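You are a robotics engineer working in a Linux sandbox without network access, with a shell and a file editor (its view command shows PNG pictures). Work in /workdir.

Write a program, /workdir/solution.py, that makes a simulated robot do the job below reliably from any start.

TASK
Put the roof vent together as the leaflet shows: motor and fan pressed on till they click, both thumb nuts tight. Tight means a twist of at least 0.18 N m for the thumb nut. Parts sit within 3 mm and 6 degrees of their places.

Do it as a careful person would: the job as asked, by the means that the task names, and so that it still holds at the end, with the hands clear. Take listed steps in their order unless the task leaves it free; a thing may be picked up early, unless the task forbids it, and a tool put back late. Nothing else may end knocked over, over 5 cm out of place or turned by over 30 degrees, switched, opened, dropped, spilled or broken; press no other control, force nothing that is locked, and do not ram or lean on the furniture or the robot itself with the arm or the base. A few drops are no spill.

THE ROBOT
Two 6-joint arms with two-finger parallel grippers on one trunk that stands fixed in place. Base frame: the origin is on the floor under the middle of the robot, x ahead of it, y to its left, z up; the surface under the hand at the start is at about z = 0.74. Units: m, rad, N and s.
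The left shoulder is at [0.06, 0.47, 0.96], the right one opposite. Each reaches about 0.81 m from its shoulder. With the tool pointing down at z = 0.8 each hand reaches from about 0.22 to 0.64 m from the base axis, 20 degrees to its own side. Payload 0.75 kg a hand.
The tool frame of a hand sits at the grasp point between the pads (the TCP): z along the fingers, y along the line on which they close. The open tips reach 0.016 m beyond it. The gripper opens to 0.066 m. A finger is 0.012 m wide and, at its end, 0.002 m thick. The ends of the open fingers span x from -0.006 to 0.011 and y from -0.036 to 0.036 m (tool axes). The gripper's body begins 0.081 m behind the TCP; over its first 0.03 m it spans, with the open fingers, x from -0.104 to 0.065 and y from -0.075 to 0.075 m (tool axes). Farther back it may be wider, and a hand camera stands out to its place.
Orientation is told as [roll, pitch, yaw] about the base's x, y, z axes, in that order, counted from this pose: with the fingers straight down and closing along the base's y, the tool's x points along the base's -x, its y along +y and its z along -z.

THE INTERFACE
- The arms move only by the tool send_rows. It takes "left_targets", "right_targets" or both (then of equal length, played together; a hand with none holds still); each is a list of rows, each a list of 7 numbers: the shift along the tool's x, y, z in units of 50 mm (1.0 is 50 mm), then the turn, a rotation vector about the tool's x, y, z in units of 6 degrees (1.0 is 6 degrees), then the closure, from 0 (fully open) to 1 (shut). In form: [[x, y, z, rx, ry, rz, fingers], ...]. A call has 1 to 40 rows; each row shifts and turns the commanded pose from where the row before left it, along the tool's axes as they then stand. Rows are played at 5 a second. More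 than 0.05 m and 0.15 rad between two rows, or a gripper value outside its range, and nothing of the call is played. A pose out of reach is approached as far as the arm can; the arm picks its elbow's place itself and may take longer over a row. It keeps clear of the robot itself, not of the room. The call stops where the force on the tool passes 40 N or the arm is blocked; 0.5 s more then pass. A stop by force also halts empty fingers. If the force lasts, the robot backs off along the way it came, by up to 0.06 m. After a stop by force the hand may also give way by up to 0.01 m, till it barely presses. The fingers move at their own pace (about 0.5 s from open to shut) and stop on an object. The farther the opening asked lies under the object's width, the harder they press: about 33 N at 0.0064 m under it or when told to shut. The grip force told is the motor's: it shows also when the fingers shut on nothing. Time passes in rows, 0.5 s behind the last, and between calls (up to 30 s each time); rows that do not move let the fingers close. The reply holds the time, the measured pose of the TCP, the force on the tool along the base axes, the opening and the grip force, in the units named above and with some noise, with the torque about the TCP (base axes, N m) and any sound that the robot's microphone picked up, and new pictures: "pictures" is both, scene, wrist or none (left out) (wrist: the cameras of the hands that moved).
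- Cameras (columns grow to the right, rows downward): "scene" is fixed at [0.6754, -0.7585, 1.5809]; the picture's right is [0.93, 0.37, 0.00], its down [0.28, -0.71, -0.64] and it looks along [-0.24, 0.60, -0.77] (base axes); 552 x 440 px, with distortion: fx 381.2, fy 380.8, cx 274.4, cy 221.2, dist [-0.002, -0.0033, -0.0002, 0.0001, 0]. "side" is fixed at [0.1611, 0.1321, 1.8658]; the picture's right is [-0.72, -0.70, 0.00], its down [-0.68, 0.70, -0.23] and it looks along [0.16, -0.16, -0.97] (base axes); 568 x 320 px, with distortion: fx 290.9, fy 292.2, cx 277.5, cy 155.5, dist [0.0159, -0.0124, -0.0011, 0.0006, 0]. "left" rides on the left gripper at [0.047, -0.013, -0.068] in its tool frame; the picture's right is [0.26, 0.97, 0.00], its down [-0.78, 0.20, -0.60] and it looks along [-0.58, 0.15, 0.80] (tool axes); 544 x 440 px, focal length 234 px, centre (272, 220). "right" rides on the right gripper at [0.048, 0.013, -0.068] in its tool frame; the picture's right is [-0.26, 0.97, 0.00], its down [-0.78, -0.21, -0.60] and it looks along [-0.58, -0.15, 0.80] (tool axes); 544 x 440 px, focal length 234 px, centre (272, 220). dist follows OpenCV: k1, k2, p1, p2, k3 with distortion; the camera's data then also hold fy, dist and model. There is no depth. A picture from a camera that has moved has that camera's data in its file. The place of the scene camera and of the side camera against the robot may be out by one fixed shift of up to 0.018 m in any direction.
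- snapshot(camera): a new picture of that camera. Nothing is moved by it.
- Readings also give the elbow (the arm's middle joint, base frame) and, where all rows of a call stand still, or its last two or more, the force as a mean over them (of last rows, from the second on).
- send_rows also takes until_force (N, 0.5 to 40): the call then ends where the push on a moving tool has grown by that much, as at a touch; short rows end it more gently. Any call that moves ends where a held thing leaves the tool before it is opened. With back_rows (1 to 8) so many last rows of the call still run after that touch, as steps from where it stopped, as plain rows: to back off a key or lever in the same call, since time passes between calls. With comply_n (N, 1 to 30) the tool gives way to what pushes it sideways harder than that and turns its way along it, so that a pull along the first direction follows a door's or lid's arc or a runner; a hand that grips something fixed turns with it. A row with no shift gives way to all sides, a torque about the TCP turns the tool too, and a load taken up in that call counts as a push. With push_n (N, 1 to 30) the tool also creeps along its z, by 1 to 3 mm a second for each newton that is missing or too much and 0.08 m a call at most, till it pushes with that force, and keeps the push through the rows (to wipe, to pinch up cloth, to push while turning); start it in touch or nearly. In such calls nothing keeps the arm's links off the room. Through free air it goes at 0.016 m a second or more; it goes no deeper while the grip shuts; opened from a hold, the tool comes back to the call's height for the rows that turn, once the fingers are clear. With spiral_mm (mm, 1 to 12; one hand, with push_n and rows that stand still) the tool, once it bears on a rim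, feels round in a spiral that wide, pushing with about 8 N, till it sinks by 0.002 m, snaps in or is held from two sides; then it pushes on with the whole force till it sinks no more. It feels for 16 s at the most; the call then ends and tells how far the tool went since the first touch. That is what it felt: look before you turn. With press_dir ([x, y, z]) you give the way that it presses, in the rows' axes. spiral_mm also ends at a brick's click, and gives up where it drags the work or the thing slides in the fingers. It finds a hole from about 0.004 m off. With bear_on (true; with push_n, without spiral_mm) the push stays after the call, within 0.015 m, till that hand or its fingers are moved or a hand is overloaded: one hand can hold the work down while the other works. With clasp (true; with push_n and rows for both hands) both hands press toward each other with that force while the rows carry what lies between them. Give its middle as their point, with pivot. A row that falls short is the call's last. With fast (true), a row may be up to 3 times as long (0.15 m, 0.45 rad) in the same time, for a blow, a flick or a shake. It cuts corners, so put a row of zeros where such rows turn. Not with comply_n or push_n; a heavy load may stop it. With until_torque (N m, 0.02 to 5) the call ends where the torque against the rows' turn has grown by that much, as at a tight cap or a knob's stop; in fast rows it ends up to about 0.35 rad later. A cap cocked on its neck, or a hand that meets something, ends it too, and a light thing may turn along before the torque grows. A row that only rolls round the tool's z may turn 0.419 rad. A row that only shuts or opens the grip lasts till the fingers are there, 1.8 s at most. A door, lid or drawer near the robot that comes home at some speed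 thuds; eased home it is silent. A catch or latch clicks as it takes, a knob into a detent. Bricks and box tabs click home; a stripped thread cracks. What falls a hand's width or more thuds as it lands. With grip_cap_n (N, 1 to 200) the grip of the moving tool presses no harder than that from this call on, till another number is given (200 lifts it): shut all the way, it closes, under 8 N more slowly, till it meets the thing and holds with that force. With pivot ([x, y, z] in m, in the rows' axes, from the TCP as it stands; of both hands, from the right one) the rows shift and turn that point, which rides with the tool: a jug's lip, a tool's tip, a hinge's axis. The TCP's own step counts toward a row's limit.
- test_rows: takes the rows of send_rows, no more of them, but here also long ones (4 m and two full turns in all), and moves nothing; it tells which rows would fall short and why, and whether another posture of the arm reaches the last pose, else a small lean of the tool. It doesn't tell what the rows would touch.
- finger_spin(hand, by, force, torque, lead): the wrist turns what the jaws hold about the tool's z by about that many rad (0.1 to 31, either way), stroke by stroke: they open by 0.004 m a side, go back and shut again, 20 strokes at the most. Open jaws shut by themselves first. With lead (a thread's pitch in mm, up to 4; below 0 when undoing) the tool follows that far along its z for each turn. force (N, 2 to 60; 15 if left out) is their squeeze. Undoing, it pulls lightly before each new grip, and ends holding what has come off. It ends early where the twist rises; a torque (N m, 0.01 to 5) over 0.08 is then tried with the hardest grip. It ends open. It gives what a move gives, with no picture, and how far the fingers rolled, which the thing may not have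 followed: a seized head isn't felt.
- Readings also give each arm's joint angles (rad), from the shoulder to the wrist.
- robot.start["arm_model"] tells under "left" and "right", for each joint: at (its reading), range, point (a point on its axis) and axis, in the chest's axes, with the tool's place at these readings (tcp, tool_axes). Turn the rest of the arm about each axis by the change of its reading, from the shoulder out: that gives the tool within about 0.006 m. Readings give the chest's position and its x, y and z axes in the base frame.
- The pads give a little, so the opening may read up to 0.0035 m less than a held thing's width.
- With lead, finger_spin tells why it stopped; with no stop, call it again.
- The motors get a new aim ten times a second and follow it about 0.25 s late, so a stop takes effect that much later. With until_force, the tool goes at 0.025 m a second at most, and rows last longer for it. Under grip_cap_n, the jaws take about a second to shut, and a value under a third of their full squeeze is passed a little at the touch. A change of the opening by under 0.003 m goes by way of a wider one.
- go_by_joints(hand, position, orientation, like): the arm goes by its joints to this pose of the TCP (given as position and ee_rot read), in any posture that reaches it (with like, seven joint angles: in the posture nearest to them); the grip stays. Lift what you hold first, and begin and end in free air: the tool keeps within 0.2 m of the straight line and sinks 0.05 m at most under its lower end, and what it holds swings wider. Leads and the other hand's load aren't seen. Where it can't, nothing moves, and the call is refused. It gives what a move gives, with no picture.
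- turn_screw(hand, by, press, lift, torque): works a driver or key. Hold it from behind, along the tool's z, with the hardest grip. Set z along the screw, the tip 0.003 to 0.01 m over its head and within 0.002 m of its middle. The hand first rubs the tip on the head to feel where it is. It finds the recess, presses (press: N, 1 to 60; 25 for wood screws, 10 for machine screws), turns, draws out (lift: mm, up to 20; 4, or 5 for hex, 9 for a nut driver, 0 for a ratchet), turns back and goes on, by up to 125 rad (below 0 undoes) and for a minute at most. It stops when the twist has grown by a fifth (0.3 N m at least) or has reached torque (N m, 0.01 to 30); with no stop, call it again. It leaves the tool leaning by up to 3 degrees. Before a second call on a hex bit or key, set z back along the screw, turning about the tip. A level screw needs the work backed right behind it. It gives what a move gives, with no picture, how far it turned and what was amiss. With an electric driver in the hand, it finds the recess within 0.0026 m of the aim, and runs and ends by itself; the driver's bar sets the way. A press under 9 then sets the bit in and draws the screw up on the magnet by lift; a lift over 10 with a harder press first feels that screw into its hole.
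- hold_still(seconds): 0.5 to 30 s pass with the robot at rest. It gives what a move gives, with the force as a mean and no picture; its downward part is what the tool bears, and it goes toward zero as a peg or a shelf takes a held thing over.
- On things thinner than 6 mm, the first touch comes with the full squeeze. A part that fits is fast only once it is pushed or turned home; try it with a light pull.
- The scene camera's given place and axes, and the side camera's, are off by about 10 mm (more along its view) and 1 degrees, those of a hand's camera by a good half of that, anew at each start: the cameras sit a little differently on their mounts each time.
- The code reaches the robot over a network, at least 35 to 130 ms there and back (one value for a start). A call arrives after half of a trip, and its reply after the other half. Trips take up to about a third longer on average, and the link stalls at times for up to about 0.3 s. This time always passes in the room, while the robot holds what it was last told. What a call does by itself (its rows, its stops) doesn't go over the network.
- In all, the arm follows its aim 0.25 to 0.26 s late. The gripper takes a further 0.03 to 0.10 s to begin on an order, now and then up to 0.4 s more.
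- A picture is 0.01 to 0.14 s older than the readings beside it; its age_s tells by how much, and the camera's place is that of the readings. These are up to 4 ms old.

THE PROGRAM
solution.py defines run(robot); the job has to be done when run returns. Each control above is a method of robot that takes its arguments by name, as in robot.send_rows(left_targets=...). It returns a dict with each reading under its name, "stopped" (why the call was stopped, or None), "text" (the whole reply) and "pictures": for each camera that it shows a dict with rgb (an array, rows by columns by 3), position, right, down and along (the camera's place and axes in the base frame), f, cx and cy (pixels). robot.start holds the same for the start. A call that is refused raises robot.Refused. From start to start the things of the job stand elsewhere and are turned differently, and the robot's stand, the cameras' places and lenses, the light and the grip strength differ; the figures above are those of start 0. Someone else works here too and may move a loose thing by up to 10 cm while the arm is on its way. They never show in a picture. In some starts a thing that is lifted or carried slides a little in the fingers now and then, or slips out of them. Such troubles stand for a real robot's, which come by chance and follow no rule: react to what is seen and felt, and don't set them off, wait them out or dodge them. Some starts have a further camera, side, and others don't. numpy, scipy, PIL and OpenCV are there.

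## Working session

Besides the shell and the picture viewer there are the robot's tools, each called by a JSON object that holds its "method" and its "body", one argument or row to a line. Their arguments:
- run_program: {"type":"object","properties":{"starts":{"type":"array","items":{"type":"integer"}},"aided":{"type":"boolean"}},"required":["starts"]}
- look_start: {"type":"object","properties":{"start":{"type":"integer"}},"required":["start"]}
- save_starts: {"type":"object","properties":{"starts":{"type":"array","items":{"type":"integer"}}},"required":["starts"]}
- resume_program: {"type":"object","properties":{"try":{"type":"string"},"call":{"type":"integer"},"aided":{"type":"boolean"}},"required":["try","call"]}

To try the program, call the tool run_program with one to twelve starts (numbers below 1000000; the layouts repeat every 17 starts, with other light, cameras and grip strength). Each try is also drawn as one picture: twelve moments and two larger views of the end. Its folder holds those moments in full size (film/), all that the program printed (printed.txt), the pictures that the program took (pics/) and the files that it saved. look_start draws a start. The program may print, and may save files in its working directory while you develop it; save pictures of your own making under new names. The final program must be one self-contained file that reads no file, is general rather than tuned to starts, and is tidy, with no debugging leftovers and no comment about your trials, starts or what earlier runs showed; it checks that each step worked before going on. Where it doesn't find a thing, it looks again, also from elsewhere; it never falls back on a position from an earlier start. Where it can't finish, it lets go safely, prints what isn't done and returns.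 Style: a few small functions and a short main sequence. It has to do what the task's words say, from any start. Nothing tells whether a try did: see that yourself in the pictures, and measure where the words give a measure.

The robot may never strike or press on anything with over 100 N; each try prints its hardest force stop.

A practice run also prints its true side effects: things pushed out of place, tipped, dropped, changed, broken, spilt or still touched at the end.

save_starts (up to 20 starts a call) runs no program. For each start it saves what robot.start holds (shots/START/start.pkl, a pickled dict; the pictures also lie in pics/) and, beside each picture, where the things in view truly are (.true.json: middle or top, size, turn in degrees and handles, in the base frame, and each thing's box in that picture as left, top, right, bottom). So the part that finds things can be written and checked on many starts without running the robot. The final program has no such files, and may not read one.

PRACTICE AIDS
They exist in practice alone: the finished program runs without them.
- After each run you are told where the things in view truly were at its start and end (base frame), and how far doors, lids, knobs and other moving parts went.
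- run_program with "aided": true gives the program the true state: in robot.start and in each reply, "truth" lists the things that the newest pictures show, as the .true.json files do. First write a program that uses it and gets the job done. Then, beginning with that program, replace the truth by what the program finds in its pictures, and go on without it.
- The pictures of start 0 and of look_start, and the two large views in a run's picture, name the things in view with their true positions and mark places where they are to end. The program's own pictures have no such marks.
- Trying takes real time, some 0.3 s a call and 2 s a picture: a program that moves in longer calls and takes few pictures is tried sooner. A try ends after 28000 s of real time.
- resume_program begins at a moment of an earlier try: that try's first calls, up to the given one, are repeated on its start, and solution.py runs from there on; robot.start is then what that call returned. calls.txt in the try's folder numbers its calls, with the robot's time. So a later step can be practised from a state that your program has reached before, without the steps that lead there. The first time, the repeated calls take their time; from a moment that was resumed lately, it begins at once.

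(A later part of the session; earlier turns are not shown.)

```bash
cd /workdir; ls; cat mk.sh; wc -l src/*.py; cat src/a_model.py
```

```text
__pycache__
dev
mk.sh
pics
runs
shots
solution.py
src
src_old
start0
view
#!/bin/bash
# mk.sh dev/xN.py : build an experiment
cd /workdir; cat src/a_model.py src/b_view.py src/c_arm.py src/d_job.py src/z_dev.py $1 > solution.py; python3 -m py_compile solution.py
  300 src/a_model.py
  149 src/b_view.py
  156 src/c_arm.py
  458 src/d_job.py
   50 src/z_dev.py
 1113 total
"""Puts the roof vent together with two arms, guided by the hand cameras."""
import contextlib
import re

import cv2
import numpy as np
from scipy.spatial.transform import Rotation

inv, norm = np.linalg.inv, np.linalg.norm
MM, DEG = 0.001, np.pi / 180
TABLE = 0.74
STUD = 0.082

# Each part is a stack of tubes: (offset, bore, radius, bottom, top) in mm, and the edges that show:
# t and b are the top and bottom rims, i and j those of the bore, s the sides.
TUBES = {
    'base': [(0, 59.7, 100, 0, 6.8, 't'), (0, 59.75, 63.9, 3.5, 35.1, 'tij'), (0, 0, 12, 3.5, 34.5, 't'),
             (-82, 0, 9.5, 7, 49.8, 'ts'), (82, 0, 9.5, 7, 49.8, 'ts'),
             (-82, 0, 3, 50, 109, 's'), (82, 0, 3, 50, 109, 's')],
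    'dome': [(0, 0, 105.9, 0, 12, 'tb'), (0, 0, 45, 12, 28, ''), (0, 0, 13.65, 28, 49, 't'),
             (-82, 0, 3.6, 12, 14.9, 't'), (82, 0, 3.6, 12, 14.9, 't')],
    'screen': [(0, 12.3, 57.1, 0, 3.9, 'tb'), (0, 12.3, 16.7, 4, 18, 'tis')],
    'motor': [(0, 0, 17.7, 0, 7, 'tb'), (0, 0, 17.7, 7, 27.2, 'ts'), (0, 0, 16, 27.2, 29.9, 't'),
              (0, 0, 2.4, 30, 41, 's')],
    'fan': [(0, 0, 10.2, 12, 25.5, 'ts')],
    'spacer': [(0, 4, 9.25, 0, 40, 'tibs')],
    'nut': [(0, 2.9, 13.3, 5, 15, 'tib')],
}
# Corners of one fan blade, and of one finger in the tool frame, counted from its pad (mm).
BLADE = np.array([[9.7, -3.9, 0.5], [50.3, -17.2, 1], [53.8, 0, 6.5], [50.3, 17.2, 11.5], [9.7, 3.9, 10]])
FINGER = np.array([[8, 1.9, 16.9], [13.5, 13.7, -10], [8, 0.1, 16.9], [-1.7, 0.1, 16.9], [-18.5, 4.6, -30],
                   [-29, 7.5, -60], [17, 5, -30], [17, 21, -26]])
KNUCKLE = np.array([[16, 5, -24], [16, 19, -24], [25, 7, -42], [26, 25, -42], [25, 8, -55], [21, 35, -58], [-29, 8, -60]])
# How a part looks from above: colour, at which height, between which radii, and where the table begins (mm).
LOOKS = {'base': ('white', 7, 68, 96, 106), 'dome': ('white', 12, 0, 100, 114), 'screen': ('dark', 3, 18, 53, 62),
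         'motor': ('grey', 28, 0, 14, 40), 'fan': ('blue', 8, 0, 25, 60), 'spacer': ('dark', 20, 0, 7, 30),
         'nut': ('dark', 11, 0, 10, 20)}
# The turn after which a part that is not round looks the same again.
PERIOD = {'base': 180 * DEG, 'dome': 180 * DEG, 'fan': 72 * DEG}
KINDS = ('base', 'dome', 'screen', 'motor', 'fan', 'spacer', 'spacer', 'nut', 'nut')


class Trouble(Exception):
    """A step did not work."""


class Lost(Trouble):
    """A part is not where it was."""

    def __init__(self, part):
        super().__init__('the %s is not where it was' % part.kind)
        self.part = part


# ---------------------------------------------------------------- poses

def pose(position=(0, 0, 0), turn=(0, 0, 0)):
    matrix = np.eye(4)
    matrix[:3, :3] = cv2.Rodrigues(np.array(turn, float))[0]
    matrix[:3, 3] = position
    return matrix


def placed(matrix, position):
    """The same orientation at another position."""
    return pose(position - matrix[:3, 3]) @ matrix


def turn_of(matrix):
    return Rotation.from_matrix(matrix[:3, :3]).as_rotvec()


def apply(matrix, points):
    return points @ matrix[:3, :3].T + matrix[:3, 3]


def adjoint(matrix):
    """Turns a small shift and turn of a frame into a twist about the origin."""
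    axes = matrix[:3, :3]
    return np.block([[axes, np.cross(matrix[:3, 3], axes.T).T], [np.zeros((3, 3)), axes]])


def on_table(xy, yaw=0.0):
    return pose((*xy, TABLE), (0, 0, yaw))


def up(height):
    return pose((0, 0, height))


def yaw_of(matrix):
    return np.arctan2(matrix[1, 0], matrix[0, 0])


def wrapped(angle, period=2 * np.pi):
    return (angle + period / 2) % period - period / 2


def gap_to_line(xy, start, end):
    way = end - start
    return norm(xy - start - way * np.clip((xy - start) @ way / (way @ way + 1e-12), 0, 1))


def circle(radius, count):
    angle = np.linspace(0, 2 * np.pi, count, endpoint=False)
    return np.c_[radius * np.cos(angle), radius * np.sin(angle), np.zeros(count)]


def segment(start, end, count):
    """Points along a straight edge, each with the edge's direction."""
    share = np.linspace(0, 1, count + 2)[1:-1, None]
    return np.c_[start + share * (end - start), np.tile((end - start) / norm(end - start), (count, 1))]


# ---------------------------------------------------------------- what the robot believes

class Belief:
    """The frames of the arms and parts, with one covariance of all their errors."""

    def __init__(self, size):
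        self.frames = []
        self.cov = np.eye(6 * size)

    def nudge(self, step):
        for frame in self.frames:
            frame.nudge(step[frame.cols])


class Frame:
    """A pose that rides on a parent frame and has six uncertain numbers."""

    def __init__(self, belief, parent, local, spread):
        self.belief, self.cols = belief, np.arange(6) + 6 * len(belief.frames)
        belief.frames.append(self)
        self.reset(parent, local, spread)

    def reset(self, parent, local, spread):
        self.parent, self.local = parent, local
        self.belief.cov[self.cols] = self.belief.cov[:, self.cols] = 0
        self.loosen(spread)

    def loosen(self, spread):
        self.belief.cov[self.cols, self.cols] += np.square(spread)

    def pose(self):
        return self.parent.pose() @ self.local if self.parent else self.local

    def twists(self):
        return adjoint(self.pose())

    def motion(self):
        """How the frame moves with each uncertain number of the belief."""
        motion = self.parent.motion() if self.parent else np.zeros((6, len(self.belief.cov)))
        motion[:, self.cols] = self.twists()
        return motion

    def nudge(self, step):
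        self.local = self.local @ pose(step[:3], step[3:])

    def attach(self, parent, spread):
        """Hands the frame over to another parent without moving it."""
        where, change = self.pose(), np.eye(len(self.belief.cov))
        change[self.cols] = inv(adjoint(where)) @ (self.motion() - parent.motion())
        self.belief.cov = change @ self.belief.cov @ change.T
        self.parent, self.local = parent, inv(parent.pose()) @ where
        self.loosen(spread)


class Hand(Frame):
    """The tool frame of an arm; its uncertain numbers are the offsets of the six joints."""

    def __init__(self, belief, model, chest):
        turning = [0, 1, 3, 4, 5, 6]
        origin = np.array(model['point'][1])
        self.mounting = pose(chest + origin)
        self.axes = [np.array(model['axis'][j]) / norm(model['axis'][j]) for j in turning]
        self.points = np.array(model['point'])[turning] - origin
        self.zero = np.array(model['at'])[turning]
        self.tool = pose(model['tcp'] - origin, turn_of(np.transpose(model['tool_axes'])))
        self.joints, self.offsets, self.opening = self.zero.copy(), np.zeros(6), 0.0
        shoulder = Frame(belief, None, self.mounting, [6 * MM] * 3 + [0.4 * DEG] * 3)
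        super().__init__(belief, shoulder, self.tool, [2.5 * DEG] * 6)
        self.fingers = [Finger(self, side) for side in (-1, 1)]

    def chain(self, joints):
        """The tool's pose and the joints' twists in the shoulder's frame."""
        link, twists = np.eye(4), []
        for axis, point, angle in zip(self.axes, self.points, joints - self.zero):
            along = link[:3, :3] @ axis
            twists.append(np.r_[np.cross(apply(link, point), along), along])
            link = link @ pose(point, axis * angle) @ pose(-point)
        return link @ self.tool, np.transpose(twists)

    def solve(self, goal, joints):
        """The joint angles, near the given ones, that put the tool at a pose in the shoulder's frame."""
        for _ in range(40):
            tool, twists = self.chain(joints)
            miss = inv(tool) @ goal
            miss, moves = np.r_[miss[:3, 3], turn_of(miss)], adjoint(inv(tool)) @ twists
            if norm(miss) < 1e-6:
                break
            step = np.linalg.solve(moves.T @ moves + 1e-6 * np.eye(6), moves.T @ miss)
            joints = joints + step / max(1, np.abs(step).max() / 0.3)
        return joints

    def twists(self):
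        return adjoint(self.parent.pose()) @ self.chain(self.joints + self.offsets)[1]

    def nudge(self, step):
        self.offsets = self.offsets + step
        self.local = self.chain(self.joints + self.offsets)[0]


class Finger:
    """One finger of a hand, as its camera sees it."""

    def __init__(self, hand, side):
        self.hand, self.side, self.pose, self.motion = hand, side, hand.pose, hand.motion

    def plates(self):
        return [(piece * MM + [0, self.hand.opening / 2, 0]) * [1, self.side, 1] for piece in (FINGER, KNUCKLE)]

    def edges(self, eye):
        corners = self.plates()[0]
        return np.vstack([segment(corners[a], corners[b], count) for a, b, count in ((0, 1, 14), (2, 3, 6), (3, 4, 20))])


class Part(Frame):
    """One part of the vent; its frame is in the middle of its underside."""

    def __init__(self, belief, kind):
        super().__init__(belief, None, np.eye(4), [1] * 6)
        self.kind, self.known, self.looks = kind, False, LOOKS[kind]
        self.tubes = [(*np.multiply(tube[:5], MM), tube[5]) for tube in TUBES[kind]]
        self.bulk = self.tubes + [(0, 0, 54 * MM, 0, 12 * MM, '')] * (kind == 'fan')

    @property
    def radius(self):
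        return max(tube[2] for tube in self.bulk)

    @property
    def top(self):
        return self.pose()[2, 3] + max(tube[4] for tube in self.bulk)

    @property
    def xy(self):
        return self.pose()[:2, 3]

    @property
    def yaw(self):
        return yaw_of(self.pose())

    def stand(self, xy, yaw=None):
        """Takes the part to stand upright on the table near this place."""
        self.reset(None, on_table(xy, self.yaw if yaw is None else yaw),
                   [20 * MM, 20 * MM, 0.1 * MM, 0.05 * DEG, 0.05 * DEG, 10 * DEG])
        self.known = True

    def absorb(self, part, x, z):
        """Makes a part that has been fitted at that place one with this part."""
        part.known = False
        self.tubes += [(x + offset, bore, radius, z + bottom, z + top, shown)
                       for offset, bore, radius, bottom, top, shown in part.bulk]
        self.bulk = self.tubes
        if part.radius > self.looks[4] * MM - 5 * MM:
            self.looks = (part.looks[0], part.looks[1] + z / MM, *part.looks[2:])

    def plates(self):
        count = 5 if self.kind == 'fan' else 0
        return [apply(pose(turn=(0, 0, 72 * DEG * k)), BLADE * MM) for k in range(count)]

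    def edges(self, eye):
        """Points on the edges that may show from the eye, each with the edge's direction."""
        edges = [segment(a, b, 6) for blade in self.plates() for a, b in zip(blade, blade[1:])]
        for x, bore, radius, bottom, top, shown in self.tubes:
            rims = {'t': (radius, top), 'b': (radius, bottom), 'i': (bore, top), 'j': (bore, bottom)}
            for size, z in [rims[key] for key in shown if key in rims]:
                ring = circle(1, int(np.clip(size / MM * 2.5, 12, 120)))
                edges.append(np.c_[size * ring + [x, 0, z], np.cross([0, 0, 1], ring)])
            away = np.hypot(eye[0] - x, eye[1])
            for side in (-1, 1) if 's' in shown and away > radius else ():
                angle = np.arctan2(eye[1], eye[0] - x) + side * np.arccos(radius / away)
                foot = np.array([x + radius * np.cos(angle), radius * np.sin(angle), bottom])
                edges.append(segment(foot, foot + [0, 0, top - bottom], int((top - bottom) / (3.5 * MM))))
        return np.vstack(edges)

    def hides(self, where, points, eye):
        """Which points lie behind this part if it has that pose, seen from the eye."""
        own, skin = inv(where), 0.1 * MM
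        points = apply(own, points)
        ray, hidden = apply(own, eye) - points, np.zeros(len(points), bool)
        for x, bore, radius, bottom, top, _ in self.tubes:
            ends = (np.array([[bottom + skin], [top - skin]]) - points[:, 2]) / (ray[:, 2] + 1e-12)
            first, last = np.clip(np.sort(ends, axis=0), 0, 1)
            start, way = points[:, :2] - [x, 0], ray[:, :2]
            nearest = np.clip(-(start * way).sum(1) / ((way * way).sum(1) + 1e-12), first, last)
            at_first, at_last, at_nearest = (norm(start + way * t[:, None], axis=1) for t in (first, last, nearest))
            hidden |= (last > first) & (at_nearest < radius - skin) & (np.maximum(at_first, at_last) > bore + skin)
        return hidden
```

```bash
cd /workdir; cat src/b_view.py src/c_arm.py
```

```text
# ---------------------------------------------------------------- seeing

class View:
    """One picture of a hand camera, and the fitting of the belief to it."""

    def __init__(self, shot, camera, parts):
        self.camera, self.fingers, self.parts = camera, camera.parent.fingers, parts
        self.focus, self.centre = shot['f'], np.array([shot['cx'], shot['cy']]) - 0.5
        rgb = cv2.GaussianBlur(np.asarray(shot['rgb'], np.float32), (0, 0), 0.7) + 1
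        self.size = np.array(rgb.shape[1::-1])
        greenness = rgb[..., 1] / np.sqrt(rgb[..., 0] * rgb[..., 2])
        green = (greenness > 1.18) & (rgb[..., 1] > rgb[..., 2]) & (rgb[..., 1] > 40)
        self.rgb = rgb * 90 / (np.median(rgb[green][:, 1]) if green.mean() > 0.01 else 90)
        self.table = np.median(self.rgb[green], axis=0) if green.mean() > 0.01 else np.array([66, 90, 66])
        across, down = (cv2.Sobel(self.rgb, -1, *order) / 8 for order in ((1, 0), (0, 1)))
        slopes = np.array([np.minimum(norm(across * np.cos(a) + down * np.sin(a), axis=2), 12) / 12
                           for a in np.arange(8) * np.pi / 8], np.float32)
        self.slopes = np.array([cv2.GaussianBlur(cv2.dilate(slope, np.ones((3, 3))), (0, 0), 1.2)
                                for slope in slopes - 0.7 * np.roll(slopes, 4, axis=0)])

    def project(self, points):
        points = apply(inv(self.camera.pose()), points)
        return points[:, :2] / np.maximum(points[:, 2:], 0.005) * self.focus + self.centre

    def cover(self, frames):
        """The pixels that fingers or fan blades cover."""
        mask = np.zeros(self.size[::-1], np.uint8)
        for frame in frames:
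            for plate in frame.plates():
                corners = self.project(apply(frame.pose(), plate))
                cv2.fillConvexPoly(mask, cv2.convexHull(np.int32(np.round(corners))), 1)
        return cv2.dilate(mask, np.ones((7, 7))) > 0

    def outline(self, thing, where):
        """The edge points that are in sight if the thing has that pose, their pixels and the edges' normals."""
        eye = self.camera.pose()[:3, 3]
        edges = thing.edges(apply(inv(where), eye))
        points = apply(where, edges[:, :3])
        pixels = self.project(points)
        along = self.project(points + edges[:, 3:] @ where[:3, :3].T * 1e-4) - pixels
        normals = np.c_[-along[:, 1], along[:, 0]] / (norm(along, axis=1)[:, None] + 1e-12)
        seen = ((pixels > 4) & (pixels < self.size - 5)).all(axis=1)
        if thing in self.parts:
            others = [part for part in self.parts if part.known and part is not thing]
            seen[seen] = ~self.cover(self.fingers + others)[tuple(np.int32(pixels[seen, ::-1] + 0.5).T)]
            for part in [thing] + others:
                seen[seen] = ~part.hides(where if part is thing else part.pose(), points[seen], eye)
        return points[seen], pixels[seen], normals[seen]

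    def match(self, thing, where, reach):
        """The score and pose of the thing where, up to reach pixels from that pose, it suits the picture best."""
        points, pixels, normals = self.outline(thing, where)
        if not len(points):
            return 0, where
        slopes = np.pad(self.slopes, ((0, 0), (reach, reach), (reach, reach)))
        bins = np.int32(np.round(np.arctan2(normals[:, 1], normals[:, 0]) * 8 / np.pi)) % 8
        scores = np.zeros((2 * reach + 1, 2 * reach + 1))
        for (u, v), k in zip(np.int32(pixels + 0.5), bins):
            scores += slopes[k, v:v + 2 * reach + 1, u:u + 2 * reach + 1]
        shift = np.array(np.unravel_index(scores.argmax(), scores.shape)[::-1]) - reach
        rates = [(self.project(points + axis * MM) - pixels).mean(axis=0) for axis in where[:3, :2].T]
        slide = np.linalg.lstsq(np.transpose(rates), shift, rcond=0.01)[0] * MM
        return scores.max() / (len(points) + 8), where @ pose((*slide, 0))

    def search(self, part, where, reach, turn=np.pi):
        """Like match, but a part that is not round is also tried turned by up to that angle."""
        where, turn = self.match(part, where, reach)[1], min(turn, PERIOD.get(part.kind, 0) / 2)
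        for limit, step, reach in ((turn * (turn > 10 * DEG), 3 * DEG, 14), (min(turn, 10 * DEG), DEG, 2)):
            angles = sorted(np.linspace(-limit, limit, 1 + 2 * round(limit / step)), key=abs)
            tries = [self.match(part, where @ pose(turn=(0, 0, angle)), reach if limit else 2) for angle in angles]
            score, where = max(tries, key=lambda found: found[0])
        return score, where

    def search_hand(self, part):
        """Like search, for a part that may have slid or tilted between the fingers."""
        hand, where = part.parent.pose(), part.pose()
        tries = [self.match(part, up(-slide) @ hand @ pose(PAD, (0, tilt, 0)) @ pose(-PAD) @ part.local, 10)
                 for slide in np.arange(-3, 10, 3) * MM for tilt in np.arange(-9, 10, 3) * DEG]
        kept, moved = self.search(part, where, 6, 10 * DEG), max(tries, key=lambda found: found[0])[1]
        moved = self.search(part, moved, 2, 10 * DEG)
        return moved if moved[0] > kept[0] + 0.04 else kept

    def seek(self, pixels, normals, width):
        """How far the nearest strong edge lies from each pixel along its normal, and whether there is one."""
        steps = np.arange(-width - 1, width + 1.01, 0.5)
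        grid = np.float32(pixels[:, None] + steps[:, None] * normals[:, None])
        profile = cv2.remap(self.rgb, grid, None, cv2.INTER_LINEAR, borderMode=cv2.BORDER_REPLICATE)
        slope = norm(profile[:, 2:] - profile[:, :-2], axis=2)
        before, middle, after, steps = slope[:, :-2], slope[:, 1:-1], slope[:, 2:], steps[2:-2]
        merit = np.sqrt(middle) * (middle >= before) * (middle > after) * np.exp(-(steps / width) ** 2)
        best = np.arange(len(pixels)), merit.argmax(axis=1)
        bend = np.minimum(before[best] - 2 * middle[best] + after[best], -1e-6)
        return steps[best[1]] + 0.25 * (before[best] - after[best]) / bend, (merit[best] > 0) & (middle[best] > 5)

    def pull(self, thing, width, seen=None):
        """What the picture's edges, or else the pose it was seen in, ask of the belief about the thing."""
        points, pixels, normals = self.outline(thing, thing.pose() if seen is None else seen)
        if not len(points):
            return 0, 0
        if seen is None:
            gaps, found = self.seek(pixels, normals, width)
            weights = found / (1 + (gaps / max(width / 5, 0.35)) ** 2) / max(width / 2, 1) ** 2
        else:
            goals, points = pixels, apply(thing.pose() @ inv(seen), points)
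            pixels = self.project(points)
            gaps, weights = ((goals - pixels) * normals).sum(1), np.full(len(points), 1 / width ** 2)
        camera = self.camera.pose()
        depth = apply(inv(camera), points)[:, 2:]
        lever = np.c_[normals * self.focus, -((pixels - self.centre) * normals).sum(1)] / depth @ camera[:3, :3].T
        rows = np.c_[lever, np.cross(points, lever)] @ (thing.motion() - self.camera.motion())
        return rows.T @ (rows * weights[:, None]), rows.T @ (weights * gaps)

    def fit(self, sightings):
        """Corrects the belief until the things, from the poses they were seen in, lie on the picture's edges."""
        belief, camera = self.camera.belief, self.camera.pose()
        prior, total = inv(belief.cov), np.zeros(len(belief.cov))
        for k, width in enumerate((8, 8, 5, 4, 3, 2, 2, 1.5, 1.5)):
            moved = self.camera.pose() @ inv(camera)
            pulls = [self.pull(thing, width, moved @ seen if k < 2 else None) for thing, seen in sightings.items()]
            information = prior + sum(pull[0] for pull in pulls)
            step = np.linalg.solve(information, sum(pull[1] for pull in pulls) - prior @ total)
            belief.nudge(step)
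            total += step
        cov = inv(information)
        belief.cov = (cov + cov.T) / 2

    def colours(self):
        red, green, blue = np.moveaxis(self.rgb / self.table, 2, 0)
        bluish = blue > 1.9 * red
        grey = ~bluish & ((green < 0.87 * np.sqrt(red * blue)) | (green < 0.4))
        return {'table': ~grey & ~bluish, 'blue': bluish, 'grey': grey & (green > 0.5),
                'white': grey & (green > 1.15), 'dark': grey & (green < 1.2)}

    def spots(self, part):
        """Places on the table whose colours would suit the part, the best first."""
        colour, z, inner, outer, beyond = part.looks
        x, y = np.meshgrid(np.arange(0.1, 0.9, 2 * MM), np.arange(-0.8, 0.8, 2 * MM))
        pixels = self.project(np.c_[x.ravel(), y.ravel(), np.full(x.size, TABLE + z * MM)])
        pixels, free, colours = np.float32(pixels).reshape(*x.shape, 2), ~self.cover(self.fingers), self.colours()
        radii = np.hypot(*np.mgrid[-beyond - 10:beyond + 11:2, -beyond - 10:beyond + 11:2])
        shares = []
        for name, low, high in ((colour, inner, outer), ('table', beyond, beyond + 10)):
            ring = np.float32((radii >= low) & (radii <= high))
            plane = cv2.remap(np.float32(free * (colours[name] - 0.25)), pixels, None, cv2.INTER_LINEAR)
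            shares.append(cv2.filter2D(plane, -1, ring / ring.sum(), borderType=cv2.BORDER_CONSTANT) / 0.75)
        score = cv2.GaussianBlur(np.maximum(shares[0], 0) * np.maximum(shares[1], 0), (0, 0), 1.5)
        peaks = (score > 0.2) & (score == cv2.dilate(score, np.ones((21, 21))))
        return np.c_[x[peaks], y[peaks], score[peaks]][np.argsort(-score[peaks])]


# ---------------------------------------------------------------- moving

DOWN = np.diag([-1.0, 1, -1, 1])
WRIST, PAD = np.array([0, 0, -0.2]), np.array([3, 0, 11]) * MM
REACH, SAG, STIFFNESS = 0.582, 8 * MM, 240
# For each joint: the least step for which it is led through its slack, and half of that slack.
SLACK = np.array([[0.025, np.inf, np.inf, np.inf, np.inf, 0.15], [0.2, 0, 0, 0, 0, 0.3]]) * DEG


class Arm:
    """One arm with its hand and camera. Goals are true poses; the aim is what the robot was told."""

    def __init__(self, robot, side, belief):
        self.robot, self.side, self.sign = robot, side, 1 if side == 'left' else -1
        self.hand = Hand(belief, robot.start['arm_model'][side], np.array(robot.start['chest position']))
        self.shoulder, self.sounds = self.hand.mounting[:3, 3], []
        self.spin = np.sign(self.hand.axes[5] @ self.hand.tool[:3, 2])
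        self.note(robot.start)
        shot = robot.start['pictures'][side]
        camera = pose(shot['position'], turn_of(np.transpose([shot['right'], shot['down'], shot['along']])))
        self.camera = Frame(belief, self.hand, inv(self.reading) @ camera, [5 * MM] * 3 + [0.6 * DEG] * 3)
        self.aim, self.closure, self.doubt, self.adrift = self.reading, 0.0, 1.0, False
        self.rest = self.tool(np.array([0.27, 0.48 * self.sign, 1.0]))

    def note(self, reply):
        """Takes over the readings of a reply."""
        hand, side = self.hand, self.side
        turn = Rotation.from_euler('xyz', reply[side + '_ee_rot']).as_rotvec()
        self.reply, self.reading = reply, pose(reply[side + '_position'], turn) @ DOWN
        self.push, self.twist = reply[side + '_force'][2], -self.reading[:3, 2] @ reply[side + '_ft_torque']
        self.sounds += re.findall('snap|click|pop|crack', str(reply.get('heard')))
        hand.joints = hand.solve(inv(hand.mounting) @ self.reading, np.delete(reply[side + '_joint angles'], 2))
        hand.opening = reply[side + '_grip_width']
        hand.nudge(np.zeros(6))

    def snapshot(self):
        self.play([self.aim], pictures='wrist')
        return self.reply['pictures'][self.side]

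    def heading(self, point):
        return np.arctan2(point[1] - self.shoulder[1], point[0] - self.shoulder[0])

    def tool(self, point, lean=0.0, swing=0.0, twist=0.0):
        """The tool at a point: leaning away from the shoulder, swung about the vertical, twisted about its axis."""
        return (pose(point, (0, 0, self.heading(point) + swing)) @ pose(turn=(0, -lean, 0))
                @ pose(turn=(0, 0, twist)) @ DOWN)

    def stretch(self, goal):
        """The share of the arm's reach that a pose takes."""
        return norm(apply(goal, WRIST) - self.hand.parent.pose()[:3, 3]) / REACH

    def within_reach(self, goal):
        """The pose, drawn level toward the shoulder as far as the arm's length demands."""
        arm = apply(goal, WRIST) - self.hand.parent.pose()[:3, 3]
        excess = 1 - np.sqrt((1.025 * REACH) ** 2 - arm[2] ** 2) / norm(arm[:2])
        return pose(-max(excess, 0) * arm * [1, 1, 0]) @ goal

    def joints_for(self, goal):
        """The joint readings at which the tool truly has that pose."""
        hand = self.hand
        start = hand.joints + [0, 0, 0, 0, 0, self.spin * turn_of(inv(hand.pose()) @ goal)[2]]
        return wrapped(hand.solve(inv(hand.parent.pose()) @ goal, start) - hand.offsets)

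    def aimed_joints(self):
        return self.hand.solve(inv(self.hand.mounting) @ self.aim, self.hand.joints)

    def aim_at(self, joints):
        return self.hand.mounting @ self.hand.chain(joints)[0]

    def rows(self, aims):
        steps = [inv(before) @ after for before, after in zip([self.aim] + aims, aims)]
        return [[*map(float, step[:3, 3] / 0.05), *map(float, turn_of(step) / (6 * DEG)), self.closure] for step in steps]

    def can_take(self, goal):
        """Whether the arm gets down to that pose with its wrist bent and clear of the robot's body."""
        joints = self.joints_for(pose((-8 * MM, 0, -5 * MM)) @ goal)
        if joints[4] < 0.2 or abs(joints[3]) > 1.5 or abs(joints[5]) > 2.9:
            return False
        aims = [self.aim_at(self.joints_for(self.within_reach(up(0.15) @ goal))), self.aim_at(joints)]
        return 'body' not in self.robot.test_rows(**{self.side + '_targets': self.rows(aims)})['text']

    def play(self, aims, **options):
        """Sends the rows that lead through these aims; tells whether they ran out without the torque growing."""
        for first in range(0, len(aims), 40):
            batch = aims[first:first + 40]
            self.note(self.robot.send_rows(**{self.side + '_targets': self.rows(batch)}, **options))
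            self.aim, stopped = batch[-1], self.reply['stopped']
            if stopped or 'out of reach' in self.reply['text']:
                self.aim, self.adrift = self.reading, True
                if 'torque grew' not in str(stopped):
                    raise Trouble(stopped or 'a pose is out of reach')
                return False
        return True

    def move(self, goal, speed=0.2):
        """Goes along a straight line to the goal, with the tool turning as the joints would turn it."""
        first, last = self.aimed_joints(), self.joints_for(self.within_reach(up(SAG) @ goal))
        begin, end = self.aim, self.aim_at(last)
        way = (end - begin)[:3, 3]
        turn = max(norm(turn_of(inv(begin) @ end)), np.abs(last - first)[[3, 5]].sum() / 1.5)
        count = int(max(norm(way) * 5 / speed, turn / 0.09)) + 1
        self.play([placed(self.aim_at(first + share * (last - first)), begin[:3, 3] + share * way)
                   for share in np.arange(1, count + 1) / count])

    def steer(self, goal, point, drop):
        """One short step down and toward the goal, with the joints led through their slack."""
        hand, here = self.hand, self.hand.pose()
        turn = turn_of(goal @ inv(here))
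        turn[:2] *= 0.5 * (norm(turn[:2]) > 0.8 * DEG)
        at = apply(here, point)
        miss = np.clip(apply(goal, point) - at, -15 * MM, 15 * MM)
        wanted = np.r_[0.65 * miss[:2], -drop, 0.1 * np.clip(turn, -2.5 * DEG, 2.5 * DEG)]
        moves = np.diag([1, 1, 1, 0.1, 0.1, 0.1]) @ adjoint(pose(-at)) @ hand.twists()
        step = np.linalg.solve(moves.T @ moves + 1.5e-4 * np.eye(6), moves.T @ wanted)
        lead = wrapped(self.aimed_joints() - hand.joints)
        lead = np.where((abs(step) > SLACK[0]) & (lead * np.sign(step) < SLACK[1]), SLACK[1] * np.sign(step), lead)
        self.play([self.aim_at(hand.joints + step + lead)])

    def press(self, force):
        """Pushes straight down and lets up: the joints are told to go as much farther as they give under that force."""
        tool, twists = self.hand.chain(self.hand.joints)
        give = twists.T @ np.r_[0, 0, -force, np.cross(tool[:3, 3], [0, 0, -force])] / STIFFNESS
        aims = [self.aim_at(self.aimed_joints() + share * give) for share in np.linspace(0, 1, 9)]
        self.play(aims + aims[-1:] * 2)
        note('  pressed', force, self.reply[self.side + '_force'], self.reply[self.side + '_ft_torque'], (self.reading[:3, 3] / MM).round(1), self.sounds)  # DEV
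        self.play(aims[::-2])

    def roll(self, angle, rate, **options):
        """Turns the hand about the line through the middle of its pads."""
        count = int(abs(angle) / rate) + 1
        return self.play([self.aim @ pose(PAD, (0, 0, angle * k / count)) @ pose(-PAD) for k in range(1, count + 1)],
                         **options)

    def jump(self, aim):
        """Goes by the joints, which also makes the aim known exactly."""
        like = np.insert(self.hand.joints, 2, 0).tolist() if self.adrift else None
        turn = Rotation.from_matrix((aim @ DOWN)[:3, :3]).as_euler('xyz').tolist()
        self.note(self.robot.go_by_joints(hand=self.side, position=aim[:3, 3].tolist(), orientation=turn,
                                          **({'like': like} if like else {})))
        self.aim, self.adrift = aim, False

    def rise(self, height):
        """Goes straight up, at first in short steps that keep the hand from swerving."""
        start = self.hand.pose()
        for _ in range(10):
            if self.hand.pose()[2, 3] < start[2, 3] + 0.018:
                self.steer(start, PAD, -5 * MM)
        self.move(up(height) @ start, 0.1)
        if self.adrift:
            self.jump(self.aim)

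    def grip(self, opening):
        self.closure = float(np.clip(1 - opening / 0.066, 0, 1))
        self.play([self.aim] * 2)
```

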